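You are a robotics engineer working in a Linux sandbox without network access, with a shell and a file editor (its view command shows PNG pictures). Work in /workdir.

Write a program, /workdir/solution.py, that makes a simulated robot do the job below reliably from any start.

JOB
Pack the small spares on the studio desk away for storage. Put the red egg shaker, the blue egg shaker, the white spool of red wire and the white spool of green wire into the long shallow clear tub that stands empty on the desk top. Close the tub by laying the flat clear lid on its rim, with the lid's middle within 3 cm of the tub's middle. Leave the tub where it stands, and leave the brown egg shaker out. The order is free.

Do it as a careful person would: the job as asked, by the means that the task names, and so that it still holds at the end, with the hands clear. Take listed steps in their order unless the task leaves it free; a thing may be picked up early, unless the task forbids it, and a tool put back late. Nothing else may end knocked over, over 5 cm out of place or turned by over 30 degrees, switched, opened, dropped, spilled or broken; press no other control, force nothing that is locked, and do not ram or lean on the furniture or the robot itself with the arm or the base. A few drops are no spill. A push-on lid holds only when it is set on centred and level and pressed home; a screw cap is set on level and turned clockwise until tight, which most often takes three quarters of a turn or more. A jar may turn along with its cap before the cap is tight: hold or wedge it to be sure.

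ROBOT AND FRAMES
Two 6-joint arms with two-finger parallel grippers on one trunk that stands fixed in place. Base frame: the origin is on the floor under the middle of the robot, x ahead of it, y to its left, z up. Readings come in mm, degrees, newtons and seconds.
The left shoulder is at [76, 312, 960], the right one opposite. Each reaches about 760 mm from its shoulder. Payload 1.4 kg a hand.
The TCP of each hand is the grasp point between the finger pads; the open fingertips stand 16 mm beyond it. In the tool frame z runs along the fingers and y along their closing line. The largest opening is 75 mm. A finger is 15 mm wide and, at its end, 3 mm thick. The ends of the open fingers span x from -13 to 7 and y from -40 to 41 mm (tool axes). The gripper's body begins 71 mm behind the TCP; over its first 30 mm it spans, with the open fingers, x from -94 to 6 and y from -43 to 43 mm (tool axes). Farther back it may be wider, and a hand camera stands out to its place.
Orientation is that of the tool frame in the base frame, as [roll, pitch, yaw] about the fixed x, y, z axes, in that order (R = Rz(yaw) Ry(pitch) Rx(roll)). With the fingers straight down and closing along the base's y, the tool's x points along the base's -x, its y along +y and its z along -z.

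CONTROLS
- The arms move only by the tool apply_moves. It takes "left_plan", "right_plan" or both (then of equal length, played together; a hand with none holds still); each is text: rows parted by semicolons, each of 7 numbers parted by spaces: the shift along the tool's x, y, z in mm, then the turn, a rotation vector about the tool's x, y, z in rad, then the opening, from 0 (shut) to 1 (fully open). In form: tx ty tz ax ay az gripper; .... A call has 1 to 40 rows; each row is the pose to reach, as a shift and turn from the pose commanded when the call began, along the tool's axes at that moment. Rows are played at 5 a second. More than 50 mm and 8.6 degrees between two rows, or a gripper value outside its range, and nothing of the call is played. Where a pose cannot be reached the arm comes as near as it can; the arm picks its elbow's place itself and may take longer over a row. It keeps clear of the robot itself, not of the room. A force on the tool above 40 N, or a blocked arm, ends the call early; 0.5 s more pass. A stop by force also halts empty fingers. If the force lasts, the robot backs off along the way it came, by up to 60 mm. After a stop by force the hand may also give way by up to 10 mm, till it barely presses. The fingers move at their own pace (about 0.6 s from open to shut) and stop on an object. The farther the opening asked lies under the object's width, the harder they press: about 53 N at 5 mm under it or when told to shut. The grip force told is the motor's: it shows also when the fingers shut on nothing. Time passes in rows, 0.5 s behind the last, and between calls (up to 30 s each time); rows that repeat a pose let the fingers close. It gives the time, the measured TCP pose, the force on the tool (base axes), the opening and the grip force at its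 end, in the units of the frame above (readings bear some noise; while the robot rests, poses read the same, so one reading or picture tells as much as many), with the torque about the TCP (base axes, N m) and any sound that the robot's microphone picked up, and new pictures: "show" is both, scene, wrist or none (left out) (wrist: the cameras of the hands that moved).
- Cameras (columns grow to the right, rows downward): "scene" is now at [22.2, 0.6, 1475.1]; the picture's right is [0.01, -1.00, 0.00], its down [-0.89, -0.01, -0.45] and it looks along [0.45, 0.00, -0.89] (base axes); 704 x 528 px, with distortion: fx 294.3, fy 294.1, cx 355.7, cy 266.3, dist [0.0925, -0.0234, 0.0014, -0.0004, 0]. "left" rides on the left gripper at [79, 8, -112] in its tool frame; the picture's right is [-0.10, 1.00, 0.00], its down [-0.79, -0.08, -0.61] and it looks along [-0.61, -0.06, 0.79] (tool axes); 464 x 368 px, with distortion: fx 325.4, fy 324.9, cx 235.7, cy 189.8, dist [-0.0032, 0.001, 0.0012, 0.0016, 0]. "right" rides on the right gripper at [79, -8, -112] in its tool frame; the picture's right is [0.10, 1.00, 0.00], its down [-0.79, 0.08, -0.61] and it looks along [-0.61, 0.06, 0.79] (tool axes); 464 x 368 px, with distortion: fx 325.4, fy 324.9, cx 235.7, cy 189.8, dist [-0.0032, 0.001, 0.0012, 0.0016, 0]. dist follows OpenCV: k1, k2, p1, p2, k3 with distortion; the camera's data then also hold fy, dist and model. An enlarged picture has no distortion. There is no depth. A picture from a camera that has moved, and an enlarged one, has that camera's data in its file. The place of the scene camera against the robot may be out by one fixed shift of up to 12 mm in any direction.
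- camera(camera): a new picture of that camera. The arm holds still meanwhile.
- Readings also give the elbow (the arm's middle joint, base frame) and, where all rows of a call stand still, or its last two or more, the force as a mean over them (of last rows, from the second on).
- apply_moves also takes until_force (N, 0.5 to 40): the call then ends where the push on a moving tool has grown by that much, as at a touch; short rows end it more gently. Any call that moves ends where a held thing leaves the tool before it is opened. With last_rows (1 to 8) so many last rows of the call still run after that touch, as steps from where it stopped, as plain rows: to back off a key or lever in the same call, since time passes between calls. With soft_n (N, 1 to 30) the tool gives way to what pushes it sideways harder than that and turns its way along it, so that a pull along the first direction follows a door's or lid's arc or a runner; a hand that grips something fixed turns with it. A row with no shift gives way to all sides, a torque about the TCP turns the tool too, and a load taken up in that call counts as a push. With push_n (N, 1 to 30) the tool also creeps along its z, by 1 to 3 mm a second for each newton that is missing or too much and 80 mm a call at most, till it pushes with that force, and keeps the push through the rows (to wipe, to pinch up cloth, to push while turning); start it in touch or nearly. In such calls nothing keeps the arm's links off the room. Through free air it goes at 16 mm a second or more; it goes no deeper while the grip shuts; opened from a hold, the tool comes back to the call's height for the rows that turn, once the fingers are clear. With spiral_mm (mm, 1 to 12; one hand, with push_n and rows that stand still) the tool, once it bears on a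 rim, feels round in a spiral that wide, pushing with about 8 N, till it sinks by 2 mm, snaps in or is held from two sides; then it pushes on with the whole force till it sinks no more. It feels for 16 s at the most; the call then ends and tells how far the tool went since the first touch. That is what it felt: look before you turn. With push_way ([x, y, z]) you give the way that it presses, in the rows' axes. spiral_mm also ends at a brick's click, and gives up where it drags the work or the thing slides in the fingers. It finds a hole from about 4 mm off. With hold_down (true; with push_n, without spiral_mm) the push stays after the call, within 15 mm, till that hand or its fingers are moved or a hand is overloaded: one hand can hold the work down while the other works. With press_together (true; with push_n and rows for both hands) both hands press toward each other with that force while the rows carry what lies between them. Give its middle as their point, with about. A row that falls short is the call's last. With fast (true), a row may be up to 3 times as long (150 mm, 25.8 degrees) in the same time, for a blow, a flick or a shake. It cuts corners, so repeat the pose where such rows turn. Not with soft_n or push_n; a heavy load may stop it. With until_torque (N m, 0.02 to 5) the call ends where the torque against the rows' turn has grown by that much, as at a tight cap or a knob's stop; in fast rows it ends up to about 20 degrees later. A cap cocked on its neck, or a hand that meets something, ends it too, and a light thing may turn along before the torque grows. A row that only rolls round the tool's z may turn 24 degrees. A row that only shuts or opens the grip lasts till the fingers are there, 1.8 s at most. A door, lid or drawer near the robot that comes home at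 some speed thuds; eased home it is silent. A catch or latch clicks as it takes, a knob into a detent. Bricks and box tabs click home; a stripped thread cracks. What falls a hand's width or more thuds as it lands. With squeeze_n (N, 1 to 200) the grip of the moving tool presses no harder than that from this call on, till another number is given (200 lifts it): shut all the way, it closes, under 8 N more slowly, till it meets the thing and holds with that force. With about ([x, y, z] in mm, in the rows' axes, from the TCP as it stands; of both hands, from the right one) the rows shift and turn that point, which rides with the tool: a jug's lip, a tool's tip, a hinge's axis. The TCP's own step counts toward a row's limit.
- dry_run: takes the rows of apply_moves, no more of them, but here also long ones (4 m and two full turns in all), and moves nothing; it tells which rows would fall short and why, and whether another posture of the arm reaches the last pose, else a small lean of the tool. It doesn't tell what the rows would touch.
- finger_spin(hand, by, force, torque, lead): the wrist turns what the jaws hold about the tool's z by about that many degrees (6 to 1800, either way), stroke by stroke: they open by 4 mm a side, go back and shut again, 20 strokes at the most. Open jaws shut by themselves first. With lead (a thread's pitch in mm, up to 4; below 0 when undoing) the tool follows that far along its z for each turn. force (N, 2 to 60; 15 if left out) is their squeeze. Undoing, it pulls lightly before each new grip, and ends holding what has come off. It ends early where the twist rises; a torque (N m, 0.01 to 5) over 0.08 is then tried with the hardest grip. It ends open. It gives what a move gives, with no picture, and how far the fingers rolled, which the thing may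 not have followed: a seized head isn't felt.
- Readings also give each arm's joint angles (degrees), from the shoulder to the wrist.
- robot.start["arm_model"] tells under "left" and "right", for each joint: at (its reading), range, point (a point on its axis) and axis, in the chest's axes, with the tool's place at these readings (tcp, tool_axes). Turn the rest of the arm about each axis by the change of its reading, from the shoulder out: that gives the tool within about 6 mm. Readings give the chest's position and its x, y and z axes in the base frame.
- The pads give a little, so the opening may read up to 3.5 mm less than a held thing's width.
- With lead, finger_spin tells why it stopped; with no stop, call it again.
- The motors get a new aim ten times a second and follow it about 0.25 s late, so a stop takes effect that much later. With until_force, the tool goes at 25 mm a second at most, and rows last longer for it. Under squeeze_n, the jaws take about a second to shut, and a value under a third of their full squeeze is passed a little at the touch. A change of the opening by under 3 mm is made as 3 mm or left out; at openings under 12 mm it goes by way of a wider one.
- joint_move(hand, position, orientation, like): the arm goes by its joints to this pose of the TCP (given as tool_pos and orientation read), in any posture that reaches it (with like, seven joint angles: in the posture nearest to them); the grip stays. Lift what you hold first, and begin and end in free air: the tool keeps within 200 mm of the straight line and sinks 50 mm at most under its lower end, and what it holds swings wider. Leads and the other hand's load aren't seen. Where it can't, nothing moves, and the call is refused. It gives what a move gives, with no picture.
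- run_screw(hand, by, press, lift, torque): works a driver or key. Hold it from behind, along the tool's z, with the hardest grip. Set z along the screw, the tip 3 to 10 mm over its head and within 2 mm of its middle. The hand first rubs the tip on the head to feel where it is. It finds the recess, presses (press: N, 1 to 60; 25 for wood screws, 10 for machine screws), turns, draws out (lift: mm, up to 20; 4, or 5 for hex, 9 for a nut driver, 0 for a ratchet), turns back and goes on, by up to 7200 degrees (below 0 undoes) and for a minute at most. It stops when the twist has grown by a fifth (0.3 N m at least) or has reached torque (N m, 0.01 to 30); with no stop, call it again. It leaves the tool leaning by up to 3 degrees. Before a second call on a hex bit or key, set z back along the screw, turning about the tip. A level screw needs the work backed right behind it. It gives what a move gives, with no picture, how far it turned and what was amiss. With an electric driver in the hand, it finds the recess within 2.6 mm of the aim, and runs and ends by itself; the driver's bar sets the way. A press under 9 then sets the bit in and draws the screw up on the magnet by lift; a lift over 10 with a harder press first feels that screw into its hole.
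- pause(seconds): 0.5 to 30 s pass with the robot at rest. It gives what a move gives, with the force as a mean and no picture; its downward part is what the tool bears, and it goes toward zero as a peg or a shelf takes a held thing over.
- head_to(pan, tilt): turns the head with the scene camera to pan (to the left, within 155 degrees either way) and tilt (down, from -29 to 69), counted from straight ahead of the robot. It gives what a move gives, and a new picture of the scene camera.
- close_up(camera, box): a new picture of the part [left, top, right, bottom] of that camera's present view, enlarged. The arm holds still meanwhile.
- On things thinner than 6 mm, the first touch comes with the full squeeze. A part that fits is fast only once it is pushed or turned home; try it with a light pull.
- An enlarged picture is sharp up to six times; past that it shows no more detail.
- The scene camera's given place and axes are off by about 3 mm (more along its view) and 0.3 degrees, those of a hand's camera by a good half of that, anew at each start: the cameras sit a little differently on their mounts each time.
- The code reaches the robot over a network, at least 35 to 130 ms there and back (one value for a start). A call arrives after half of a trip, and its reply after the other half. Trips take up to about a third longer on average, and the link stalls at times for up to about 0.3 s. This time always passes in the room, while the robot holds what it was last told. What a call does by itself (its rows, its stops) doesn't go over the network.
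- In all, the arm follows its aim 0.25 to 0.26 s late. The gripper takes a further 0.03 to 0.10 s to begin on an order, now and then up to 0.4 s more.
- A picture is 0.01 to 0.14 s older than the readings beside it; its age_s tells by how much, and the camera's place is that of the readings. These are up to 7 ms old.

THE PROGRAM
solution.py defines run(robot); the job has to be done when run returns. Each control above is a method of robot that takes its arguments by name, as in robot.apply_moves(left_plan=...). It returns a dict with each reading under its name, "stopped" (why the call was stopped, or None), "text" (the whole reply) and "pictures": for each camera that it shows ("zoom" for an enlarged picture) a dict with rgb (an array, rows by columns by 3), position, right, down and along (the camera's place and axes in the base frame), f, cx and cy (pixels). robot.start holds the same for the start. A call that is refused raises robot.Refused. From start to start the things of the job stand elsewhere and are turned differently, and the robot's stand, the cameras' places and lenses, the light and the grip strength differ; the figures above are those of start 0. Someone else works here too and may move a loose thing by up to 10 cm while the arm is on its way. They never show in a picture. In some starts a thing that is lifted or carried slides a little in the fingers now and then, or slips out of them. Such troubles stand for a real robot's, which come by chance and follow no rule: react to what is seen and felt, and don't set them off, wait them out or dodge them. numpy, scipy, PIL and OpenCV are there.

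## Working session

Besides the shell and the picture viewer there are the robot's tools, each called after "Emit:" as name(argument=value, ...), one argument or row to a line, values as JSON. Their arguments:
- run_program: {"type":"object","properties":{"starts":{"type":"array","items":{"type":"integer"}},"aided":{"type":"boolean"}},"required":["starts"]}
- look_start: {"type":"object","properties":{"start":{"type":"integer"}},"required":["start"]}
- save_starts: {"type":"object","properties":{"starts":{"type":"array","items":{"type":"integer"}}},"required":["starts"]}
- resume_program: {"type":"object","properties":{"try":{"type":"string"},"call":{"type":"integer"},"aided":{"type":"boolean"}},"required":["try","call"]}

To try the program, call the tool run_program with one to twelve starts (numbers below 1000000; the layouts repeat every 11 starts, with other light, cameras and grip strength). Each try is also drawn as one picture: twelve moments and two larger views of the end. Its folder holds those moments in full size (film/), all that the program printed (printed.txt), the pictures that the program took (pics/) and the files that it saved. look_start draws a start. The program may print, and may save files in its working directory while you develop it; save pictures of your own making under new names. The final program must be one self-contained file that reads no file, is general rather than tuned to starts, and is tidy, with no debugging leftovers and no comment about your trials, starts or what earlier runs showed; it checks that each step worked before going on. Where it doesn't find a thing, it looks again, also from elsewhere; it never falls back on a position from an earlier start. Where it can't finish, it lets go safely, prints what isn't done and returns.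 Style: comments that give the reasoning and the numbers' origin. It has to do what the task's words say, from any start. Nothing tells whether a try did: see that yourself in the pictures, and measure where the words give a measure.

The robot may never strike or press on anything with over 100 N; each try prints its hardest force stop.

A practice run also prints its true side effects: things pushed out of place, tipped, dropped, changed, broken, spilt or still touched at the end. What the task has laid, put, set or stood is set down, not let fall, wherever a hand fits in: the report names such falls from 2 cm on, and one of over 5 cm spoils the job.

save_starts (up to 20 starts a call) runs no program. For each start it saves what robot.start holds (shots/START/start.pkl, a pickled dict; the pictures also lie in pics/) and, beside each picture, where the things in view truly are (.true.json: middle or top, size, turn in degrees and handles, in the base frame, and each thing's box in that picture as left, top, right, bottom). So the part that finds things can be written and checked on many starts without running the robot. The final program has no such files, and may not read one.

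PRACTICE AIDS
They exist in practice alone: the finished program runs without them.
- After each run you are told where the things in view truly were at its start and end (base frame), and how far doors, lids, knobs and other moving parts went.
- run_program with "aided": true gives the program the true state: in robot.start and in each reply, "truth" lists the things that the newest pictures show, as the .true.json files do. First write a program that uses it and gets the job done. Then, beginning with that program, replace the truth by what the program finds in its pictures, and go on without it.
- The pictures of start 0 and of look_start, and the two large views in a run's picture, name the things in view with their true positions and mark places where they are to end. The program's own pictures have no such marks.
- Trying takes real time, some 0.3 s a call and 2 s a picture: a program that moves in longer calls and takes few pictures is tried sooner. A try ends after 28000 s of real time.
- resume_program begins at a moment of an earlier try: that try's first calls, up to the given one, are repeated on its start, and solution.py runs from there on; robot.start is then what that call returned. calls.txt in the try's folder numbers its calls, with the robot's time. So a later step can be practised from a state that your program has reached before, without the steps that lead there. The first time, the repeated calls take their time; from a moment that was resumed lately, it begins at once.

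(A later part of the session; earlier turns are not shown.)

```bash
cd /workdir/dev; cat p5_eyes.py; cat p6_spares.py
```

```text
# ---------------------------------------------------------------- the scene camera

HEAD_POSES = ((0, 52), (25, 44), (-25, 44), (0, 64))  # (pan, tilt); the first has the desk in the middle
# The part of the desk that the arms reach, as two overlapping halves: (middle, half size).
SEARCH_AREAS = (((585, 300), (205, 330)), ((585, -250), (205, 330)))


class Scene:
    """What the scene camera knows: the tub, the lid and the spares."""

    def __init__(self, robot):
        self.robot, self.head, self.view = robot, None, None
        self.shift = np.zeros(3)  # the camera is up to 12 mm from where it is said to be
        self.shifts = []
        self.tub, self.lid, self.spares = None, None, {}

    def face(self, head):
        if head != self.head:
            self.head, self.view = head, self.robot.head_to(pan=head[0], tilt=head[1])["pictures"]["scene"]

    def box(self, centre, half, z, yaw=0.0):
        """The part of the picture, 4 by 3, that shows a level rectangle."""
        pixels = Camera(self.view, self.shift).project(Block(centre, yaw, half, z).world(CORNERS * half, z))
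        size = np.array(self.view["rgb"].shape[1::-1]) - 1.0
        reach = size / 2 * min((np.ptp(pixels, axis=0) / size).max(), 1.0)
        middle = np.clip((pixels.min(0) + pixels.max(0)) / 2, reach, size - reach)
        return [int(v) for v in (*(middle - reach), *(middle + reach))]

    def close_up(self, box):
        return Camera(self.robot.close_up(camera="scene", box=box)["pictures"]["zoom"], self.shift)

    def search(self, look, what):
        """Tries look() from one pose of the head after another, till it returns true."""
        found = False
        for head in HEAD_POSES:
            self.face(head)
            found = look()
            if found:
                break
        self.face(HEAD_POSES[0])
        if not found:
            raise Setback(f"{what} is not to be seen")

    def learn(self, miss):
        """Takes in by how much a hand found a thing beside the place that this camera gave."""
        self.shifts.append(self.shift[:2] + miss[:2])

    def survey(self):
        """A fresh look at everything; the arms have to be parked."""
        if self.shifts:  # the added zero halves the weight of the first, single measurement
            self.shift[:2] = np.median([np.zeros(2), *self.shifts], axis=0)
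        self.search(self.find_tub, "the tub")
        self.search(self.find_lid, "the lid")

    def find_tub(self):
        if self.tub is None or not self.follow_tub(0.7):
            camera = self.close_up(self.box((585, 0), (205, 560), RIM))
            fit = tub_outline(6).sweep(camera, np.array([585, 0, RIM]), LEVEL, (170, 400), range(45, 136, 2), cell=3)
            camera = self.close_up(self.box(fit.centre, TUB_HALF + 40, RIM, yaw_of(fit.axes)))
            fit = tub_outline(16).refine(camera, fit, (10, 10, 10, 0, 0, 3))
            if fit.share < 0.6 or abs(fit.centre[2] - RIM) > 30:
                return False
            # The rim's apparent size gives its height; what that misses by is the camera's error in height.
            self.shift[2] += RIM - fit.centre[2]
            self.tub = Tub(fit.centre, yaw_of(fit.axes))
        return True

    def follow_tub(self, least):
        """Finds the tub again within 110 mm of where it was, if that share of its outline shows."""
        camera = self.close_up(self.box(self.tub.centre, TUB_HALF + 110, RIM, self.tub.yaw))
        fit = tub_outline(8).sweep(camera, at_height(self.tub.centre, RIM), self.tub.axes, 110, range(-14, 15, 2))
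        fit = tub_outline(16).refine(camera, fit, (10, 10, 0, 0, 0, 3))
        if fit.share >= least:
            self.tub = Tub(fit.centre, yaw_of(fit.axes))
        return fit.share >= least

    def find_lid(self):
        """Seeks the lid near where it was last seen, then on either side of the tub, turned any way."""
        off_tub = [Block(self.tub.centre, self.tub.yaw, TUB_HALF / 2, RIM)]
        areas = [(centre, (205, 330), LEVEL, range(-90, 90, 3)) for centre in ((585, -330), (585, 330))]
        if self.lid:
            areas.insert(0, (self.lid.centre, (30, 30), turn(2, yaw_of(self.lid.axes)), range(-6, 7, 3)))
        for centre, span, axes, yaws in areas:
            camera = self.close_up(self.box(centre, np.add(span, 110), LID_ON_BOX))
            fit = lid_outline(5).sweep(camera, at_height(centre, LID_ON_BOX), axes, span, yaws, cell=3, keep_off=off_tub)
            camera = self.close_up(self.box(fit.centre, LID_HALF + 30, LID_ON_BOX, yaw_of(fit.axes)))
            outline = lid_outline(14, (camera.position - fit.centre) @ fit.axes)
            fit = outline.refine(camera, fit, (10, 10, 2, 0, 0, 3))
            if fit.share > 0.6:
                self.lid = fit
                return True
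        return False

    def find_spares(self, camera, centre, span):
        """The spares that a picture shows standing within span of centre, by name."""
        def on_desk(point, slack):
            foot = camera.slide(point, DESK + MIDDLE["egg"])
            return length(point - foot) < slack + 10 and (np.abs(foot[:2] - centre) < span).all()

        eggs = [find_egg(camera, colour, on_desk) for colour in ("red", "blue")]
        spools = find_spools(camera, at_height(centre, DESK + MIDDLE["spool"]), span, 2)
        found = {}
        for _, thing in [*filter(None, eggs), *reversed(spools)]:
            z = DESK + MIDDLE[thing.kind]
            middle = camera.slide(thing.middle, z)
            if self.tub.outside(middle) < 0:
                middle = camera.slide(middle, z + TUB_FLOOR)
            found[thing.name] = Thing(thing.name, middle)
        return found

    def list_spares(self):
        """Looks over the desk. A spare that was in the tub and is not seen outside it is still in there."""
        found = {thing.name: thing for thing in self.packed()}
        for centre, span in SEARCH_AREAS:
            found.update(self.find_spares(self.close_up(self.box(centre, span, DESK)), centre, span))
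        self.spares = found
        return len(found) == len(SPARES)

    def packed(self):
        return [thing for thing in self.spares.values() if self.tub.outside(thing.middle) < -15]

    def loose(self):
        return [thing for thing in self.spares.values() if self.tub.outside(thing.middle) >= -15]

    def lid_block(self):
        return Block(self.lid.centre, yaw_of(self.lid.axes), LID_HALF, self.lid.centre[2] + LID_THICK / 2)


# ---------------------------------------------------------------- packing the spares

SPARE_SQUEEZE = 25  # N: holds these light things firmly without squeezing the egg out


def withdraw(arm):
    """Takes the empty hand straight up, then out of the way."""
    arm.rise(min(arm.position[2] + 40, CRUISE))
    arm.rise()
    arm.park()


def sight(arm, thing, middle, axes=LEVEL):
    """The thing as the hand's camera sees it within about 30 mm of middle, or None.

    Its distance comes from its size. So its place against the fingers is right to about 2 mm,
    although the hand itself lies some degrees from where it is read.
    """
    camera = arm.look()
    if thing.kind == "egg":
        found = find_egg(camera, thing.colour, lambda point, slack: length(point - middle) < 25 + slack)
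    else:
        found = next(iter(find_spools(camera, middle, 30, 1, (5, 5, 8, 5, 5, 0), axes)), None)
    return found and Thing(thing.name, found[1].middle, found[1].axis)


def approach(scene, plan, leeway):
    """Brings the open fingers round the thing, looking on the way in; returns where the thing is."""
    _, thing, arm, pick, _ = plan
    middle, back = thing.middle, way_out(pick.axes)
    start = grasp_position(thing.kind, middle, pick.axes) + STAND_OFFS[0] * back
    above = at_height(start, max(start[2], CRUISE))
    arm.move(above, arm.within_reach(above, pick.axes), by_joints=True, opening=pick.opening, step=42)
    arm.note_lag()
    for off in STAND_OFFS:
        arm.reach(grasp_position(thing.kind, middle, pick.axes) + off * back, pick.axes, tolerance=6 if off else 4, step=20)
        seen = sight(arm, thing, middle)
        if seen is None and not off:
            break  # from so near, a leaning hand sees a spool's top too flat; the grip will tell
        if seen is None or length(seen.middle - thing.middle) > leeway:
            raise Setback(f"the {thing.name} is not where it was seen")
        middle = seen.middle
    arm.reach(grasp_position(thing.kind, middle, pick.axes), pick.axes, tolerance=2, step=10)
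    if length(middle - thing.middle) < 15:
        scene.learn(middle - thing.middle)
    return middle


def holds_spare(arm):
    return arm.opening > 20  # the narrowest grip is a spool by its flanges, 30 mm


def check_hold(arm, thing):
    if not holds_spare(arm):
        raise Setback(f"the {thing.name} is not in the {arm.name} hand")


def lower(arm, position, axes):
    """Goes from cruising height straight down to the pose, as nearly in its axes as reach allows."""
    near = position + 40 * UP
    arm.reach(near, arm.within_reach(near, axes), tolerance=4, step=20)
    arm.reach(position + 12 * UP, axes, tolerance=2.5, step=10)
    arm.move(position, axes, step=5)


def hover(arm, position, axes):
    above = at_height(position, CRUISE)
    arm.reach(above, arm.within_reach(above, axes), tolerance=8, by_joints=True)


def carry_into_tub(scene, plan, middle):
    """Lifts the gripped thing, which stands at middle, and lowers it onto the tub's floor."""
    _, thing, arm, pick, place = plan
    height_error = middle[2] - thing.middle[2]  # of this arm's readings
    held, held_axes = (middle - arm.position) @ arm.axes, arm.axes.T
    arm.rise(arm.position[2] + 40)
    arm.rise()
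    tub = scene.tub
    hover(arm, grasp_position(thing.kind, place.middle, place.axes), place.axes)
    check_hold(arm, thing)
    # The arm hides up to half of the rim, which is enough to tell whether the tub is still there.
    if scene.follow_tub(0.45) and length(scene.tub.centre - tub.centre) > 10:
        raise Setback("the tub has been moved")
    scene.tub = tub

    # The thing may have slid in the fingers; its lowest point is to meet the floor.
    axis = held_axes[:, 2]
    seen = sight(arm, thing, arm.position + arm.axes @ held, arm.axes @ held_axes)
    if seen:
        held = (seen.middle - arm.position) @ arm.axes
        axis = seen.axis @ arm.axes if thing.kind == "spool" else axis
    tilt = np.radians(tilt_of(place.axes @ axis))
    over_floor = MIDDLE[thing.kind]
    if thing.kind == "spool":
        over_floor = over_floor * np.cos(tilt) + thing.width / 2 * np.sin(tilt)
    z = DESK + TUB_FLOOR + over_floor - (place.axes @ held)[2] + height_error
    lower(arm, at_height(grasp_position(thing.kind, place.middle, place.axes), z - 1), place.axes)
    check_hold(arm, thing)
    return Thing(thing.name, at_height(arm.position + arm.axes @ held, place.middle[2]))


def pack(scene, plan, leeway):
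    """Moves one spare into the tub. After a setback, what is still in the hand goes back where it stood."""
    thing, arm = plan.thing, plan.arm
    try:
        middle = approach(scene, plan, leeway)
        origin = arm.position, arm.axes
        try:
            arm.grip(0, rows=5, squeeze_n=SPARE_SQUEEZE)
            check_hold(arm, thing)
            scene.spares[thing.name] = carry_into_tub(scene, plan, middle)
        except Setback:
            arm.grip(0)
            if holds_spare(arm):
                arm.rise()
                hover(arm, *origin)
                lower(arm, *origin)
            raise
        finally:
            arm.grip(thing.width + LOOSE)
    finally:
        withdraw(arm)


def seek_with_hands(scene, arms):
    """Looks for missing spares with the hands' cameras, which see behind things that hide them from the head."""
    for arm in arms:
        for y in (450, 250, 50):
            position = np.array([470, arm.side * y, CRUISE + 70])
            # At this lean the camera, which looks 38 degrees ahead of the fingers, is on the desk's middle.
            arm.move(position, arm.within_reach(position, leaning(arm.heading_to(position), 0)), by_joints=True)
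            centre, span = (585, 1.3 * arm.side * y), (205, 200)
            scene.spares = {**scene.find_spares(arm.look(), centre, span), **scene.spares}
        arm.park()


def pack_spares(scene, arms):
    """Packs whatever a fresh look finds outside the tub, till nothing is left or can be done."""
    setbacks = dict.fromkeys(SPARES, 0)
    for _ in range(4 * len(SPARES)):
        scene.survey()
        scene.list_spares()
        if len(scene.spares) < len(SPARES) and not scene.loose():
            try:
                scene.search(scene.list_spares, "a spare")
            except Setback:
                seek_with_hands(scene, arms)
        plans = plan_packing(arms, scene.loose(), scene.tub, [scene.lid_block(), *scene.packed()])
        plans = [plan for plan in plans if setbacks[plan.thing.name] < 5]
        if not plans:
            return
        name = plans[0].thing.name
        try:
            # Camera and arm disagree by up to 18 mm; more means that the thing has been moved, unless it recurs.
            pack(scene, plans[0], leeway=18 + 6 * setbacks[name])
        except Setback as setback:
            print(f"Trying again: {setback}.")
            setbacks[name] += 1
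```

```bash
cd /workdir/dev; cat p7_lid.py; cat rec.py
```

```text
# ---------------------------------------------------------------- the lid

# The lid is pinched by a long edge, one finger over it and one under it, where it overhangs its box.
BITE = 17.0         # how far the fingertips reach in over the edge
LID_OPENING = 70.0
LID_ENTRY = 22.0    # the TCP comes in this much over the lid; the lower finger still passes 10 mm under it
BOX_EDGE = 155.0    # from the gripped edge to the box's far edge, about which the lid tips
LAY_TILT = 5.0      # the far edge touches the rim first
LID_CRUISE = RIM + 60
# The lid overhangs the rim by just 3 mm. To leave the lower finger a way out it is laid this far
# toward the robot, and then pushed to the middle.
LAY_OFFSET = BITE - 1
Pinch = namedtuple("Pinch", "score arm lid point axes tilt")  # point and axes: the tool in the lid's frame


def tool_pose(pinch, centre, lid_axes):
    return centre + lid_axes @ pinch.point, lid_axes @ pinch.axes


def entry_pose(pinch, back):
    """The open hand at the resting lid, back mm outside its place on the edge."""
    axes = turn(2, yaw_of(pinch.lid.axes))
    position = pinch.lid.centre + pinch.lid.axes @ pinch.point + axes @ [0, back, LID_ENTRY]
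    return position, axes @ turn(0, pinch.tilt) @ pinch.axes


def over_tub(tub, z):
    """The lid's pose for laying it down, with its middle at height z."""
    return tub.world([0, LAY_OFFSET], z), tub.axes @ turn(0, LAY_TILT)


def carry_path(pinch, tub):
    """The tool's poses while the lid's middle goes straight to the tub and the lid turns on the way."""
    start, goal = at_height(pinch.lid.centre, LID_CRUISE), over_tub(tub, LID_CRUISE)[0]
    yaw = yaw_of(pinch.lid.axes)
    swing = (tub.yaw - yaw + 180) % 360 - 180
    return lambda s: tool_pose(pinch, start + s * (goal - start), turn(2, yaw + s * swing) @ turn(0, LAY_TILT))


def plan_pinch(arms, lid, tub):
    """The best Pinch that an arm can take and hold all the way to the tub, or None.

    The hand lies nearly level, so it is tipped up as far as it takes to clear the tub.
    """
    pinches = []
    for arm in arms:
        hand = hand_shape(LID_OPENING, arm.side)
        for edge, flip, along, slant, tilt in zip(*grid((0, 180), (1, -1), range(-130, 131, 20), (-30, -15, 0, 15, 30), (8, 12, 16))):
            axes = turn(2, slant) @ np.array([[flip, 0, 0], [0, 0, -1], [0, flip, 0]])
            pinch = Pinch(0, arm, lid._replace(axes=lid.axes @ turn(2, edge)),
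                          np.array([along, LID_HALF[1] + 16 - BITE, 0]), axes, tilt)  # the tips are 16 beyond the TCP
            entries = [entry_pose(pinch, back) for back in (0, 30)]
            if arm.spare(*entries[0]) < 2:
                continue
            poses = [*entries, *map(carry_path(pinch, tub), np.linspace(0, 1, 6)), tool_pose(pinch, *over_tub(tub, LID_ON_TUB))]
            spare = arm.spare(*map(np.array, zip(*poses))).min()
            room = min(clearance(hand, *pose, [tub]) for pose in entries)
            if spare > 2 and room > 0:
                # Far from the lid's middle, or aslant, its weight twists the grip more.
                score = roominess(room) + min(spare, 10) - 0.02 * abs(along) - 0.1 * abs(slant) - 0.4 * tilt
                pinches.append(pinch._replace(score=score))
    return next(iter(best(pinches)), None)


class TubView:
    """Sees the lid over the tub by what it adds to a picture of the open tub, whose own edges so drop out."""

    def __init__(self, scene):
        self.scene, self.tub = scene, scene.tub
        self.box = scene.box(self.tub.centre, TUB_HALF + 70, RIM + 20, self.tub.yaw)
        self.open_tub = haze(scene.close_up(self.box))

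    def find(self, centre, axes, play):
        """The lid's Fit within 50 mm and 15 degrees of that pose, or None."""
        camera = self.scene.close_up(self.box)
        outline = lid_outline(14, (camera.position - centre) @ axes, lambda camera: haze(camera) - self.open_tub, 8)
        fit = outline.sweep(camera, centre, axes, 50, range(-15, 16))
        fit = outline.refine(camera, fit, play, (10, 7, 4, 2.5))
        return fit if fit.share > 0.5 else None

    def find_resting(self):
        return self.find(at_height(self.tub.centre, LID_ON_TUB), self.tub.axes, (10, 10, 3, 2, 1, 3))

    def offset(self, lid):
        """How far the lid's middle lies to the left and toward the robot of the tub's, and its turn."""
        return self.tub.local(lid.centre), yaw_of(self.tub.axes.T @ lid.axes)


def holds_lid(arm):
    return arm.opening > 1.5  # the pads give by up to 3.5 of its 6 mm


def check_lid(arm):
    if not holds_lid(arm):
        raise Setback("the lid is not in the hand")


def take_lid(pinch):
    arm = pinch.arm
    position, axes = entry_pose(pinch, 30)
    arm.reach(position + 80 * UP, axes, tolerance=8, by_joints=True, opening=LID_OPENING, step=42)
    arm.reach(position, axes, step=20)
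    position, axes = entry_pose(pinch, 0)
    arm.reach(position, axes, tolerance=2, step=10)
    # The closing lower finger tips the lid up; the hand rises with it till lid and fingers are parallel.
    rise = BOX_EDGE * np.tan(np.radians(pinch.tilt)) - LID_ENTRY - 1
    arm.move(position + rise * UP, axes, opening=10, step=1.5 * max(rise, 1) / 8, squeeze_n=200)
    arm.grip(0)
    check_lid(arm)


def lay_lid(pinch, view):
    """Carries the pinched lid over the tub and lowers it till its far edge is on the rim."""
    arm, path = pinch.arm, carry_path(pinch, view.tub)
    arm.reach(*path(0), tolerance=6, step=15)  # under the load the arm sags by centimetres at first
    check_lid(arm)
    arm.follow(lambda s: (path(s)[0] + arm.lag, arm.lag_axes @ path(s)[1]), step=22)
    arm.note_lag()
    touch = LID_ON_TUB + LID_HALF[1] * np.sin(np.radians(LAY_TILT))
    for z in (touch + 25, touch + 12, touch + 12, touch + 12):
        check_lid(arm)
        # Seeing the lid against the tub takes out the errors of the arm and any slide in the fingers.
        axes = arm.axes @ pinch.axes.T
        lid = view.find(arm.position - axes @ pinch.point, axes, (10, 10, 8, 5, 4, 3))
        if lid is None:
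            raise Setback("the lid is not to be seen over the tub")
        pinch = pinch._replace(point=(arm.position - lid.centre) @ lid.axes, axes=lid.axes.T @ arm.axes)
        centre, axes = over_tub(view.tub, z)
        if length(lid.centre - centre) < 3 and np.degrees(length(rotvec(lid.axes @ axes.T))) < 1.2:
            break
        arm.reach(*tool_pose(pinch, centre, axes), tolerance=2, step=10)
    arm.move(*tool_pose(pinch, *over_tub(view.tub, touch - 2)), step=4)
    check_lid(arm)


def release_lid(arm):
    """The lower finger lets the near edge down as the grip slowly opens; then the hand backs out level."""
    for opening in (14, 22, 30, 40, 50):
        arm.grip(opening, rows=2)
    arm.move(arm.aim - arm.lag - 40 * unit(arm.axes[:, 2] * [1, 1, 0]), step=10)


def move_lid(scene, arms, view):
    """Moves the lid onto the tub. After a setback, a lid that is still in the hand goes back on its box."""
    pinch = plan_pinch(arms, scene.lid, scene.tub)
    if pinch is None:
        raise Setback("no hand can take the lid where it lies")
    arm = pinch.arm
    try:
        take_lid(pinch)
        origin = arm.position, arm.axes
        try:
            lay_lid(pinch, view)
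        except Setback:
            arm.grip(0)
            if holds_lid(arm):
                path = carry_path(pinch, view.tub)
                back = min(np.linspace(0, 1, 21), key=lambda s: length(path(s)[0] - arm.position))
                arm.reach(*path(back), tolerance=8, step=15)
                arm.follow(lambda s: (path(back - s * back)[0] + arm.lag, arm.lag_axes @ path(back - s * back)[1]), step=22)
                arm.move(*origin, step=10)
            raise
    finally:
        release_lid(arm)
        withdraw(arm)


def push_lid(arms, view, lid, axis):
    """Slides the resting lid along its x (0) or y (1) to the tub's middle, with shut fingertips."""
    offset, yaw = view.offset(lid)
    side = np.sign(offset[axis])
    axes = turn(2, yaw_of(lid.axes))
    way = -side * axes[:, axis]
    # A push of d at a lever e turns the lid by about d e / (190 mm)^2; that takes out its turn as well.
    lever = np.clip(np.radians(yaw) * 190**2 / abs(offset[axis]), -0.6 * LID_HALF[1 - axis], 0.6 * LID_HALF[1 - axis])
    edge = lid.centre - LID_HALF[axis] * way + lever * np.cross(UP, way)
    # Leaning by 45 degrees the fingers' sloping front stands upright, so the height matters little.
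    tool = leaning(view.tub.yaw - 90, 45)
    contact = np.array([-19.0, 0, 10]) if axis else np.array([-5.0, 0, 6]) + 6 * way @ tool
    position = edge - tool @ contact
    arm = max(arms, key=lambda arm: arm.spare(position, tool))
    try:
        above = at_height(position - 15 * way, CRUISE + 20)
        arm.reach(above, arm.within_reach(above, tool), tolerance=8, by_joints=True, opening=0, step=42)
        arm.reach(position - 15 * way, tool, tolerance=2, step=15)
        # Where the fingers meet the edge is known to 5 mm, so the first stroke stops that much short.
        stroke = 15 + abs(offset[axis]) - 5
        for _ in range(4):
            arm.move(arm.aim - arm.lag + stroke * way, step=4)
            lid = view.find_resting()
            stroke = min(side * view.offset(lid)[0][axis], 10) if lid else 0
            if stroke < 2:
                break
        arm.move(arm.aim - arm.lag - 20 * way, step=10)
    finally:
        withdraw(arm)


def close_tub(scene, arms):
    """Lays the lid on the tub and centres it. Returns its offset and turn as last seen, or None."""
    view = TubView(scene)
    for _ in range(3):
        try:
            move_lid(scene, arms, view)
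        except Setback as setback:
            print(f"Trying again: {setback}.")
        if view.find_resting():
            break
        scene.survey()
    for attempt in range(4):
        lid = view.find_resting()
        if lid is None:
            return None
        offset, yaw = view.offset(lid)
        # Along the tub first, while both ends of the rim carry the lid. No hand gets behind the far edge.
        axis = 0 if abs(offset[0]) > 7 else 1 if offset[1] > 5 else None
        if axis is None or attempt == 3:
            return offset, yaw
        push_lid(arms, view, lid, axis)


def run(robot):
    scene, arms = Scene(robot), [Arm(robot, "left"), Arm(robot, "right")]
    lid = None
    try:
        for arm in arms:
            arm.move(arm.position + [-15, 0, 60])  # the hands start low, just before the desk and the lid
            arm.park()
        pack_spares(scene, arms)
        lid = close_tub(scene, arms)
    except (Setback, robot.Refused) as trouble:
        print(f"Stopped: {trouble}.")
    for name in set(SPARES) - {thing.name for thing in scene.packed()}:
        print(f"Not done: the {name} was not seen in the tub.")
    if lid is None or length(lid[0]) > 30:
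        print("Not done: the lid does not lie on the middle of the tub.")
    else:
        print(f"The lid lies {length(lid[0]):.0f} mm from the tub's middle, turned by {lid[1]:.1f} degrees.")


# ---- dev recorder
import pickle as _pickle, sys as _sys, time as _time
class _Rec:
    def __init__(s, robot):
        s._r=robot; s.start=robot.start; s.Refused=robot.Refused; s.log=[('start',{},robot.start,'')]
    def __getattr__(s,n):
        def call(**k):
            f=_sys._getframe(1);st=[]
            while f and f.f_code.co_name!='run': st.append(f.f_code.co_name);f=f.f_back
            r=getattr(s._r,n)(**k)
            q=dict(r)
            if q.get('pictures'): q['pictures']={c:{**p,'rgb':None,'png':cv2.imencode('.png',np.array(p['rgb']))[1]} for c,p in q['pictures'].items()}
            s.log.append((n,k,q,'/'.join(st[::-1])))
            return r
        return call
    def note(s,what,*v): s.log.append(('note',{'what':what,'v':v},{},'note'))
def _plain(v):
    if isinstance(v,Arm): return v.name
    if isinstance(v,Block): return {k:_plain(x) for k,x in vars(v).items()}
    if hasattr(v,'_asdict'): return {k:_plain(x) for k,x in v._asdict().items()}
    if isinstance(v,(list,tuple)): return [_plain(x) for x in v]
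    return v
_run=run
def run(robot):
    r=_Rec(robot)
    def spy(owner,name):
        f=owner[name] if isinstance(owner,dict) else getattr(owner,name)
        def g(*a,**k):
            v=f(*a,**k);r.note(name,_plain(v));return v
        owner.__setitem__(name,g) if isinstance(owner,dict) else setattr(owner,name,g)
    for n in('sight','plan_packing','plan_pinch'): spy(globals(),n)
    spy(TubView,'find')
    _ls=Scene.list_spares
    def ls(s):
        v=_ls(s);r.note('survey',_plain(s.tub),_plain(s.lid),_plain(list(s.spares.values())),s.shift.copy());return v
    Scene.list_spares=ls
    try: _run(r)
    finally: _pickle.dump(r.log,open('log.pkl','wb'))
```

```bash
cd /workdir/dev; for f in lib.py an.py t9.py t10.py t12.py t15.py t_plan.py t7.py t8.py mont.py mkset.py; do echo "### $f"; cat $f; done; ls /workdir /workdir/runs
```

```text
### lib.py
import pickle,time,json,glob,sys
import numpy as np
np.set_printoptions(precision=1,suppress=True,linewidth=200)
def yaw(a): return round(np.degrees(np.arctan2(a[1,0],a[0,0])),1)
def tilt(a): return np.degrees(a[:2,2])
def load(run): return pickle.load(open(f'/workdir/runs/{run}/log.pkl','rb'))
def things(r):
    t=r.get('truth') or []
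    return [a for a in (t['things'] if isinstance(t,dict) else t) if 'centre' in a and 'size' in a]
def tagged(log,tag): return [r for n,k,r,t in log if t==tag and r.get('pictures')]
def pic(p):
    import cv2
    return {**p,'rgb':cv2.imdecode(p['png'],1)} if p.get('png') is not None else p
### an.py
from lib import *
from scipy.spatial.transform import Rotation
# an.py RUN [first last] : detailed trace
log=load(sys.argv[1]);lo,hi=(int(sys.argv[2]),int(sys.argv[3])) if len(sys.argv)>3 else (0,1e9);arm='left';c=0
for i,(n,k,r,tag) in enumerate(log):
    if n not in('note','start'):c+=1
    if n=='apply_moves': arm='left' if 'left_plan' in k else 'right'
    if not lo<=i<=hi:continue
    tag='/'.join(t for t in tag.split('/') if t not in('play','follow','move','pack_spares','close_tub','g','<lambda>','ls'))
    if n=='note':
        w,v=k['what'],k['v'];v0=v[0]
        if w=='sight': print(i,'   sight',v0 and (v0['middle'],v0['axis']))
        elif w=='find': print(i,'   lid',v0 and (round(v0['share'],2),v0['centre'],yaw(v0['axes']),tilt(v0['axes'])))
        elif w=='survey': print(i,'   survey tub',v0['centre'],round(v0['yaw'],1),'lid',round(v[1]['share'],2),v[1]['centre'],[(t['name'],t['middle'][:2]) for t in v[2]],'shift',v[3])
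        elif w=='plan_packing' and v0: p=v0[0];print(i,'   plan',p['thing']['name'],p['arm'],p['pick']['lean'],round(p['pick']['room']),p['place']['lean'],round(p['place']['room']),p['place']['middle'])
        elif w=='plan_pinch' and v0: print(i,'   pinch',v0['arm'],v0['point'],v0['tilt'])
    elif n=='apply_moves':
        print(i,f'c{c}',tag,f"t{r['t']:.0f}",arm[0],np.array(r[arm+'_tool_pos']),'F',np.array(r[arm+'_force']),'o',r[arm+'_opening'],r['stopped'] or '')
    elif r.get('truth'):
        T=things(r);tcp=np.array(r.get(arm+'_tool_pos',[0,0,0]))
        print(i,f'c{c}',tag,n,' '.join(f"{t['name'].split()[-1][:3]}{np.array(t['centre']).astype(int)}y{t['yaw']:.0f}t{t['tilt']}" for t in T if t['name'] in('tub lid','clear tub','egg shaker','wire spool') and t['centre'][2]<1100 and t['centre'][0]<800).replace('  ',' '))
### t9.py
from lib import *
from scipy.spatial.transform import Rotation as R
log=load(sys.argv[1]);lo,hi=int(sys.argv[2]),int(sys.argv[3]);verbose=len(sys.argv)>4
aim={}
for a in('left','right'):
    s=log[0][2];aim[a]=[np.array(s[a+'_tool_pos'],float),R.from_euler('xyz',s[a+'_orientation'],degrees=True)]
for i,(n,k,r,tag) in enumerate(log):
    if n!='apply_moves':continue
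    a='left' if 'left_plan' in k else 'right'
    row=np.array(k[a+'_plan'].split(';')[-1].split(),float)
    aim[a]=[aim[a][0]+aim[a][1].apply(row[:3]),aim[a][1]*R.from_rotvec(row[3:6])]
    p=np.array(r[a+'_tool_pos']);o=R.from_euler('xyz',r[a+'_orientation'],degrees=True)
    if lo<=i<=hi:
        print(i,a[0],tag.split('/')[-4:-2],'lag',aim[a][0]-p,np.degrees((aim[a][1]*o.inv()).as_rotvec()),'q',np.array(r[a+'_joint angles']))
        if verbose: print('     ',r['text'][:400].replace('\n',' | '))
### t10.py
from lib import *
from scipy.spatial.transform import Rotation as R
lo=np.array([-148,-88,-1,2,-88,2,-118]);hi=np.array([148,118,1,175,88,178,118])
for run in sys.argv[1:]:
    log=load(run);aim={};out=[];mx={}
    for a in('left','right'):
        s=log[0][2];aim[a]=[np.array(s[a+'_tool_pos'],float),R.from_euler('xyz',s[a+'_orientation'],degrees=True)]
    for i,(n,k,r,tag) in enumerate(log):
        if n!='apply_moves':continue
        a='left' if 'left_plan' in k else 'right'
        row=np.array(k[a+'_plan'].split(';')[-1].split(),float)
        aim[a]=[aim[a][0]+aim[a][1].apply(row[:3]),aim[a][1]*R.from_rotvec(row[3:6])]
        p=np.array(r[a+'_tool_pos']);o=R.from_euler('xyz',r[a+'_orientation'],degrees=True)
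        q=np.array(r[a+'_joint angles']);m=np.minimum(q-lo,hi-q);m[2]=99;m[3]=q[3]-13.8
        ang=np.degrees((aim[a][1]*o.inv()).magnitude());d=np.linalg.norm(aim[a][0]-p)
        if m.min()<2.5: out.append(f"{i}{a[0]}:j{m.argmin()}({ang:.0f})")
        key=(a[0],'lid' if 'lid' in tag else 'sp')
        mx[key]=np.maximum(mx.get(key,0),[d,ang])
    print(run,mx,out[:12])
### t12.py
from lib import *
import vis as S,cv2
if len(sys.argv)>1:exec(sys.argv[1])
D=[e for e in pickle.load(open('sights.pkl','rb')) if e['truth']['name']=='egg shaker']
out=[];rng=np.random.default_rng(0)
for e in D:
    cam=S.Camera(pic(e['pic']));c=np.array(e['truth']['centre'])-[0,0,2];t0=time.time()
    g=c+rng.normal(size=3)*4+[0,0,3]
    col='blue' if e['arm']=='left' else 'red'
    sh,t=S.find_egg(cam,col,g,25,24,[S.UP])
    out.append((sh,e['held'],*(t.middle-c),(t.middle-c)@S.unit(c-cam.position),col=='red'))
    if sh<.65 or np.linalg.norm(t.middle-c)>15: print(e['run'][-2:],e['i'],col[0],'H' if e['held'] else ' ',int(np.linalg.norm(e['tcp']-c)),f'{sh:.2f}',t.middle-c)
o=np.array(out,float);np.set_printoptions(precision=2)
for h in(0,1):
  for r in(0,1):x=o[(o[:,1]==h)&(o[:,-1]==r)];print(h,r,x.mean(0),x.std(0))
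### t15.py
from lib import *
import vis as S,os
# egg search in the survey pictures
for run in sys.argv[1:]:
    log=load(run);out=[]
    for i,(n,k,r,tag) in enumerate(log):
        if n=='close_up' and 'list_spares' in tag:
            cam=S.Camera(pic(r['pictures']['zoom']),[0,0,next(k['v'][3][2] for n,k,r,t in log if n=='note' and k['what']=='survey')]);T=things(r);eggs=[np.array(t['centre']) for t in T if t['name']=='egg shaker' and t['centre'][0]<800]
            for col in('red','blue'):
                for m in S.egg_patches(cam,col):
                    if not(380<m[0]<790 and abs(m[1])<640):continue
                    s,t=S.find_egg(cam,col,m,20,40);t.middle=cam.slide(t.middle,846);d=min([np.linalg.norm((t.middle-e)[:2]) for e in eggs]+[999])
                    out.append((col[0]+('T' if abs(t.middle[1]-30)<160 else ''),round(s,2),int(d),'' if t.axis[2] else 'L',tuple(t.middle[:2].astype(int).tolist()) if d>20 else ''))
    good=[o for o in out if o[2]<=20];bad=[o for o in out if o[2]>20]
    print(run,len(good),'min',sorted(set(good),key=lambda o:o[1])[:4],'maxd',max(o[2] for o in good),'lying',sum(o[3]=='L' for o in good),'| false',sorted(set(bad),key=lambda o:-o[1])[:2])
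### t_plan.py
from lib import *
exec(open('p1_core.py').read()+open('p2_arm.py').read()+open('p3_plan.py').read())
np.set_printoptions(precision=0,suppress=True,linewidth=200)
class R: start=pickle.load(open('../shots/0/start.pkl','rb'))
arms=[Arm(R,n) for n in('left','right')]
for st in range(22,33):
    T=things(tagged(load(f'007_start{st}'),'scene')[-1])
    D={t['name']:t for t in T}
    tub=Tub(D['clear tub']['centre'],D['clear tub']['yaw']+90);lid=Block(D['tub lid']['centre'],0,LID_HALF,876)
    th=[Thing('red egg' if 'egg' in t['name'] else 'red spool',np.r_[t['centre'][:2],846 if 'egg' in t['name'] else 835]) for t in T if t['name'] in('egg shaker','wire spool') and t['centre'][2]<860]
    done=[];o=str(st%11);t0=time.time()
    while th:
        g=plan_packing(arms,th,tub,[lid]+done)[0];pl=g.place
        o+=f' | {g.thing.kind[0]}{g.arm.name[0]} L{g.pick.lean:.0f}>{pl.lean:.0f} o{g.pick.opening:.0f} r{g.pick.room:.0f} {tub.local(pl.middle)} r{pl.room:.0f}'
        th.remove(g.thing);done.append(Thing(g.thing.name,pl.middle))
    print(o,'%.1fs'%(time.time()-t0))
### t7.py
from lib import *
exec(''.join(open(f).read() for f in('p1_core.py','p2_arm.py','p3_plan.py','p4_see.py')))
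def ondesk(c):
    def ok(p,slack):
        q=c.slide(p,846);return length(p-q)<slack+10 and 380<q[0]<790 and abs(q[1])<620
    return ok
def rep(c,T,y):
    o=''
    for col in('red','blue'):
        f=find_egg(c,col,ondesk(c))
        if f:
            m=c.slide(f[1].middle,846);e=min((np.array(t['centre']) for t in T if t['name']=='egg shaker'),key=lambda e:length(e-m));o+=f' | {col} {f[0]:.2f} {(m-e)[:2]} {length(f[1].middle-m):.0f}'
    for s,t in find_spools(c,np.array([585,y,835.]),(205,330),3):
        e=min((np.array(a['centre']) for a in T if a['name']=='wire spool'),key=lambda e:length(e-t.middle));o+=f' | {t.name} {s:.2f} {(t.middle-e)[:2]}'
    return o
for st in range(22,33):
    log=load(f'007_start{st}');T=things(tagged(log,'scene')[-1]);t0=time.time()
    print(st,*[rep(Camera(tagged(log,tag)[0]['pictures']['zoom']),T,y) for tag,y in(('left',300),('right',-250))],'%.1f'%(time.time()-t0))
log=load('005_start5')
print(rep(Camera(log[71][2]['pictures']['zoom']),things(log[71][2]),0))
for i,(n,k,r,tag) in enumerate(log):
    for cam in('left','right'):
        if cam not in (r.get('pictures') or {}) or not tag.startswith('p'):continue
        c=Camera(r['pictures'][cam]);tcp=np.array(r[cam+'_tool_pos'])
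        T=[t for t in things(r) if t['name'] in('egg shaker','wire spool')]
        if not T: continue
        t=min(T,key=lambda t:length(t['centre']-tcp));e=np.array(t['centre'])
        if 'egg' in t['name']:
            e[2]-=2;f=find_egg(c,'blue' if cam=='left' else 'red',lambda p,s:length(p-e)<25+s)
        else: f=(find_spools(c,e+[4,4,3],25,1,(5,5,8,5,5,0))+[None])[0]
        print(i,tag,t['name'],'d %.0f'%length(e-tcp),f and (round(f[0],2),f[1].name,f[1].middle-e,round(tilt_of(f[1].axis))))
### t8.py
from lib import *
exec(open('full.py').read())
np.set_printoptions(precision=0,suppress=True,linewidth=200)
class R: start=pickle.load(open('../shots/0/start.pkl','rb'))
arms=[Arm(R,n) for n in('left','right')]
for st in range(22,33):
    T=things(tagged(load(f'007_start{st}'),'scene')[-1]);D={t['name']:t for t in T}
    tub=Tub(D['clear tub']['centre'],D['clear tub']['yaw']+90);lid=Fit(1,np.array(D['tub lid']['centre']),LEVEL);t0=time.time()
    p=plan_pinch(arms,lid,tub);a=p.arm;hand=hand_shape(70,a.side)
    pos,ax=entry_pose(p,30);path=a.path(a.pose(np.array([a.side*70.,-12,105,62,0,0])),(pos+80*UP,ax),True)
    ps=[path(s) for s in np.linspace(0,1,21)]
    print(st%11,a.name,p.point,yaw(p.lid.axes),p.axes[:,0],p.tilt,'room %.0f'%min(clearance(hand,*entry_pose(p,b),[tub]) for b in(0,30)),'spare',np.array([a.spare(pos+80*UP,ax),a.spare(pos,ax),*[a.spare(*carry_path(p,tub)(s)) for s in np.linspace(0,1,6)],a.spare(*tool_pose(p,*over_tub(tub,900)))]),'travel room %.0f'%min(clearance(hand,*q,[tub]) for q in ps),'%.1fs'%(time.time()-t0),
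      'push',np.array([b.spare(tub.world([0,110],898),leaning(tub.yaw-90,45)) for b in arms]),np.array([max(b.spare(tub.world([s*185,0],898),leaning(tub.yaw-90,45)) for b in arms) for s in(1,-1)]))
print(np.array([q[0] for q in ps[::2]]))
### mont.py
from lib import *
import cv2
# mont.py out RUN:idx ...
ims=[]
for a in sys.argv[2:]:
    run,ids=a.split(':');log=load(run)
    for i in ids.split(','):
        p=next(iter(log[int(i)][2]['pictures'].values()));im=pic(p)['rgb'][...,::-1].copy()
        im=cv2.resize(im,(464,368)) if im.shape[1]!=464 else im
        cv2.putText(im,f'{run[-7:]}:{i}',(5,18),0,0.6,(0,255,255),2);ims.append(im)
n=3
while len(ims)%n:ims.append(np.zeros_like(ims[0]))
cv2.imwrite(sys.argv[1],np.vstack([np.hstack(ims[i:i+n]) for i in range(0,len(ims),n)]))
### mkset.py
# collects wrist sightings with the truth into sights.pkl
from lib import *
import os
out=[]
for d in sorted(glob.glob('/workdir/runs/0*_start*')):
    if int(d.split('/')[-1][:3])<8 or not os.path.exists(d+'/log.pkl'):continue
    run=d.split('/')[-1];log=load(run)
    last={}
    for i,(n,k,r,tag) in enumerate(log):
        if n=='apply_moves':last=r
        if n=='camera' and 'sight' in tag and r.get('truth'):
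            a=k['camera'];tcp=np.array(last[a+'_tool_pos'])
            T=[t for t in things(r) if t['name'] in('egg shaker','wire spool') and t['centre'][0]<800]
            if not T:continue
            t=min(T,key=lambda t:np.linalg.norm(np.array(t['centre'])-tcp))
            if np.linalg.norm(np.array(t['centre'])-tcp)>110:continue
            out.append(dict(run=run,i=i,arm=a,tcp=tcp,ori=last[a+'_orientation'],truth=t,pic=r['pictures'][a],held='carry' in tag,seen=log[i+1][1]['v'][0]))
pickle.dump(out,open('sights.pkl','wb'));print(len(out),out[0]['truth'])
/workdir:
dev
dev_v1_backup
pics
runs
shots
solution.py
start0

/workdir/runs:
002_start0
003_start0
004_start0
005_start5
005_start7
006_start5
007_start22
007_start23
007_start24
007_start25
007_start26
007_start27
007_start28
007_start29
007_start30
007_start31
007_start32
008_start33
008_start34
009_start35
009_start36
009_start37
009_start38
009_start39
009_start40
009_start41
009_start42
009_start43
010_start36
010_start40
```

```bash
cd /workdir; ls runs/009_start35 runs/009_start35/film | head -40; cat runs/009_start35/printed.txt; cd dev; python3 an.py 009_start35 | cut -c1-230 | tail -60
```

```text
runs/009_start35:
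calls.txt
film
film.png
log.pkl
pics
printed.txt
solution.py

runs/009_start35/film:
00_0s.png
01_26s.png
02_57s.png
03_74s.png
04_98s.png
05_119s.png
06_142s.png
07_168s.png
08_210s.png
09_247s.png
10_295s.png
11_339s.png
Trying again: the red egg is not where it was seen.
Trying again: the green spool is not where it was seen.
The lid lies 5 mm from the tub's middle, turned by 0.5 degrees.
195 c162 pack/withdraw/rise/reach t246 r [528.7 -59.1 934.4] F [-8.9 -3.1 -4.4] o 68.8 
196 c163 pack/withdraw/rise/reach t247 r [532.  -57.6 955.2] F [-4.5 -2.5 -3.3] o 68.8 
197 c164 pack/withdraw/park t255 r [ 154.2 -556.4 1032.4] F [ 2.  -2.3  3. ] o 74.7 
198 c165 survey/search/find_tub/follow_tub/close_up close_up spo[528 89 839]y-134t0 sha[528 159 852]y92t0 sha[535 10 852]y124t0 spo[530 -56 839]y91t0 lid[ 510 -370 873]y-90t0 tub[530 50 857]y0t0
199 c166 survey/search/find_lid/close_up close_up spo[528 89 839]y-134t0 sha[528 159 852]y92t0 sha[535 10 852]y124t0 spo[530 -56 839]y91t0 lid[ 510 -370 873]y-90t0 tub[530 50 857]y0t0
200 c167 survey/search/find_lid/close_up close_up spo[528 89 839]y-134t0 sha[528 159 852]y92t0 sha[535 10 852]y124t0 spo[530 -56 839]y91t0 lid[ 510 -370 873]y-90t0 tub[530 50 857]y0t0
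201 c168 list_spares/close_up close_up spo[528 89 839]y-134t0 sha[528 159 852]y92t0 sha[535 10 852]y124t0 spo[530 -56 839]y91t0 lid[ 510 -370 873]y-90t0 tub[530 50 857]y0t0
202 c169 list_spares/close_up close_up spo[528 89 839]y-134t0 sha[528 159 852]y92t0 sha[535 10 852]y124t0 spo[530 -56 839]y91t0 lid[ 510 -370 873]y-90t0 tub[530 50 857]y0t0
203    survey tub [531.   50.2] 90.2 lid 0.83 [ 510.  -369.4  876.3] [('red egg', array([537. ,  10.5])), ('red spool', array([530. ,  89.2])), ('blue egg', array([530.1, 159.9])), ('green spool', array([532.4, -55.5]))] shift [-5
205 c170 __init__/close_up close_up spo[528 89 839]y-134t0 sha[528 159 852]y92t0 sha[535 10 852]y124t0 spo[530 -56 839]y91t0 lid[ 510 -370 873]y-90t0 tub[530 50 857]y0t0
206    pinch left [-70.   91.5   0. ] 12
207 c171 move_lid/take_lid/reach t265 l [572.5 -71.9 987.5] F [-8.5  6.  -0.3] o 72.4 
208 c172 move_lid/take_lid/reach t268 l [ 440.5 -245.   983.5] F [-2.   4.2  1.2] o 72.4 
209 c173 move_lid/take_lid/reach t270 l [ 439.7 -249.7  899.5] F [-1.9  1.1  1.1] o 72.4 
210 c174 move_lid/take_lid/reach t272 l [ 439.7 -277.5  901.3] F [-4.6  5.4  1.1] o 72.4 
211 c175 move_lid/take_lid/reach t273 l [ 440.  -277.5  897.6] F [-3.4  5.1  1.8] o 72.4 
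212 c176 move_lid/take_lid t276 l [ 440.4 -277.4  895.7] F [ 0.5 -0.8 -0.6] o 10.4 
213 c177 move_lid/take_lid/grip t278 l [ 442.1 -282.5  918.5] F [ 2.  -1.7  0.3] o 5.2 
214 c178 move_lid/lay_lid/reach t279 l [ 441.2 -277.3  934.9] F [-2.   0.9  0. ] o 5.0 
215 c179 move_lid/lay_lid/reach t281 l [ 439.1 -279.5  958.1] F [ 1.1 -2.8 -0.5] o 5.0 
216 c180 move_lid/lay_lid t288 l [422.5 -21.6 985.5] F [-0.8  2.4 -0.4] o 5.0 
217 c181 move_lid/lay_lid/find/close_up close_up spo[528 89 839]y-134t0 sha[528 159 852]y92t0 sha[535 10 852]y124t0 spo[530 -56 839]y91t0 lid[532 37 969]y-1t5 tub[530 50 857]y0t0
218    lid (np.float64(0.98), array([532.2,  38. , 970.2]), np.float64(88.7), array([ 4.6, -1.2]))
219 c182 move_lid/lay_lid/reach t290 l [409.6 -12.6 954.7] F [ 2.7 -2.5  0. ] o 5.0 
220 c183 move_lid/lay_lid/reach t292 l [407.4 -11.5 947.9] F [1.5 0.3 3.3] o 5.0 
221 c184 move_lid/lay_lid/find/close_up close_up spo[528 89 839]y-134t0 sha[528 159 852]y92t0 sha[535 10 852]y124t0 spo[530 -56 839]y91t0 lid[517 53 931]y1t5 tub[530 50 857]y0t0
222    lid (np.float64(0.98), array([517.7,  53.6, 932. ]), np.float64(90.9), array([4.6, 0.3]))
223 c185 move_lid/lay_lid/reach t293 l [403.9 -13.6 933.9] F [ 1.4 -1.8 -0.7] o 5.0 
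224 c186 move_lid/lay_lid/find/close_up close_up spo[528 89 839]y-134t0 sha[528 159 852]y92t0 sha[535 10 852]y124t0 spo[530 -56 839]y91t0 lid[514 51 917]y1t5 tub[530 50 857]y0t0
225    lid (np.float64(1.0), array([514.7,  51.1, 917.4]), np.float64(90.5), array([ 5. , -0.1]))
226 c187 move_lid/lay_lid t295 l [403.1 -13.6 921.7] F [0.5 1.1 1.5] o 5.0 
227 c188 move_lid/release_lid/grip t296 l [403.  -13.5 921.4] F [0.1 0.4 2.1] o 14.0 
228 c189 move_lid/release_lid/grip t297 l [403.  -13.5 921.4] F [-0.6  0.5  2.4] o 22.1 
229 c190 move_lid/release_lid/grip t298 l [403.  -13.5 921.3] F [-0.2  0.6  1.9] o 30.1 
230 c191 move_lid/release_lid/grip t300 l [403.  -13.6 921.3] F [-0.6  0.5  1.3] o 40.1 
231 c192 move_lid/release_lid/grip t301 l [402.9 -13.6 921.2] F [1.  0.1 2.4] o 50.0 
232 c193 move_lid/release_lid t303 l [363.7 -13.8 912.6] F [ 2.4 -2.6 -3.2] o 50.0 
233 c194 move_lid/withdraw/rise/reach t304 l [363.4 -13.5 943.7] F [ 2.5 -4.6 -5.9] o 50.0 
234 c195 move_lid/withdraw/rise/reach t305 l [363.1 -13.6 950.3] F [ 1.8 -2.9 -3.9] o 50.0 
235 c196 move_lid/withdraw/park t313 l [ 154.3  558.8 1028. ] F [-0.4  0.6 -1.8] o 74.2 
236 c197 find_resting/find/close_up close_up spo[528 89 839]y-134t0 sha[528 159 852]y92t0 sha[535 10 852]y124t0 spo[530 -56 839]y91t0 lid[512 51 898]y0t0 tub[530 50 857]y0t0
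237    lid (np.float64(1.0), array([512.7,  50.9, 899.1]), np.float64(90.5), array([0.2, 0.2]))
238 c198 find_resting/find/close_up close_up spo[528 89 839]y-134t0 sha[528 159 852]y92t0 sha[535 10 852]y124t0 spo[530 -56 839]y91t0 lid[512 51 898]y0t0 tub[530 50 857]y0t0
239    lid (np.float64(1.0), array([512.7,  50.9, 899.1]), np.float64(90.5), array([0.2, 0.1]))
240 c199 push_lid/reach t320 l [382.1  57.3 976.9] F [-1.9  1.9  1.2] o 0.0 
241 c200 push_lid/reach t323 l [385.8  55.1 894.8] F [-3.7  2.   1.8] o 0.0 
242 c201 push_lid/reach t323 l [385.3  57.4 892.1] F [-0.3 -1.9  1.9] o 0.0 
243 c202 push_lid t326 l [409.9  61.8 888.5] F [-3.7  2.  -0.2] o 0.0 
244 c203 push_lid/find_resting/find/close_up close_up spo[528 89 839]y-134t0 sha[528 159 852]y92t0 sha[535 10 852]y124t0 spo[530 -56 839]y91t0 lid[518 50 898]y0t0 tub[530 50 857]y0t0
245    lid (np.float64(0.77), array([518.6,  50.5, 899.1]), np.float64(90.3), array([0.1, 0.1]))
246 c204 push_lid t328 l [420.8  60.9 889.6] F [-3.2  3.3  0.8] o 0.0 
247 c205 push_lid/find_resting/find/close_up close_up spo[528 89 839]y-134t0 sha[528 159 852]y92t0 sha[535 10 852]y124t0 spo[530 -56 839]y91t0 lid[529 49 898]y0t0 tub[530 50 857]y0t0
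248    lid (np.float64(0.81), array([535.9,  48.4, 898. ]), np.float64(90.7), array([ 3.5, -0.8]))
249 c206 push_lid t330 l [404.4  58.8 885.3] F [ 2.8 -2.3 -0.6] o 0.0 
250 c207 push_lid/withdraw/rise/reach t331 l [403.3  61.1 914.6] F [ 0.   0.1 -2.6] o 0.0 
251 c208 push_lid/withdraw/rise/reach t332 l [404.4  59.4 924.9] F [-0.9  1.9 -2.3] o 0.0 
252 c209 push_lid/withdraw/rise/reach t333 l [404.5  59.5 950.2] F [-0.5  1.3 -3. ] o 0.0 
253 c210 push_lid/withdraw/park t339 l [ 155.7  558.9 1034.2] F [1.6 1.5 0.3] o 74.0 
254 c211 find_resting/find/close_up close_up spo[528 89 839]y-134t0 sha[528 159 852]y92t0 sha[535 10 852]y124t0 spo[530 -56 839]y91t0 lid[529 49 898]y0t0 tub[530 50 857]y0t0
255    lid (np.float64(0.87), array([536.2,  48.4, 897.7]), np.float64(90.7), array([ 3.5, -0.8]))
```

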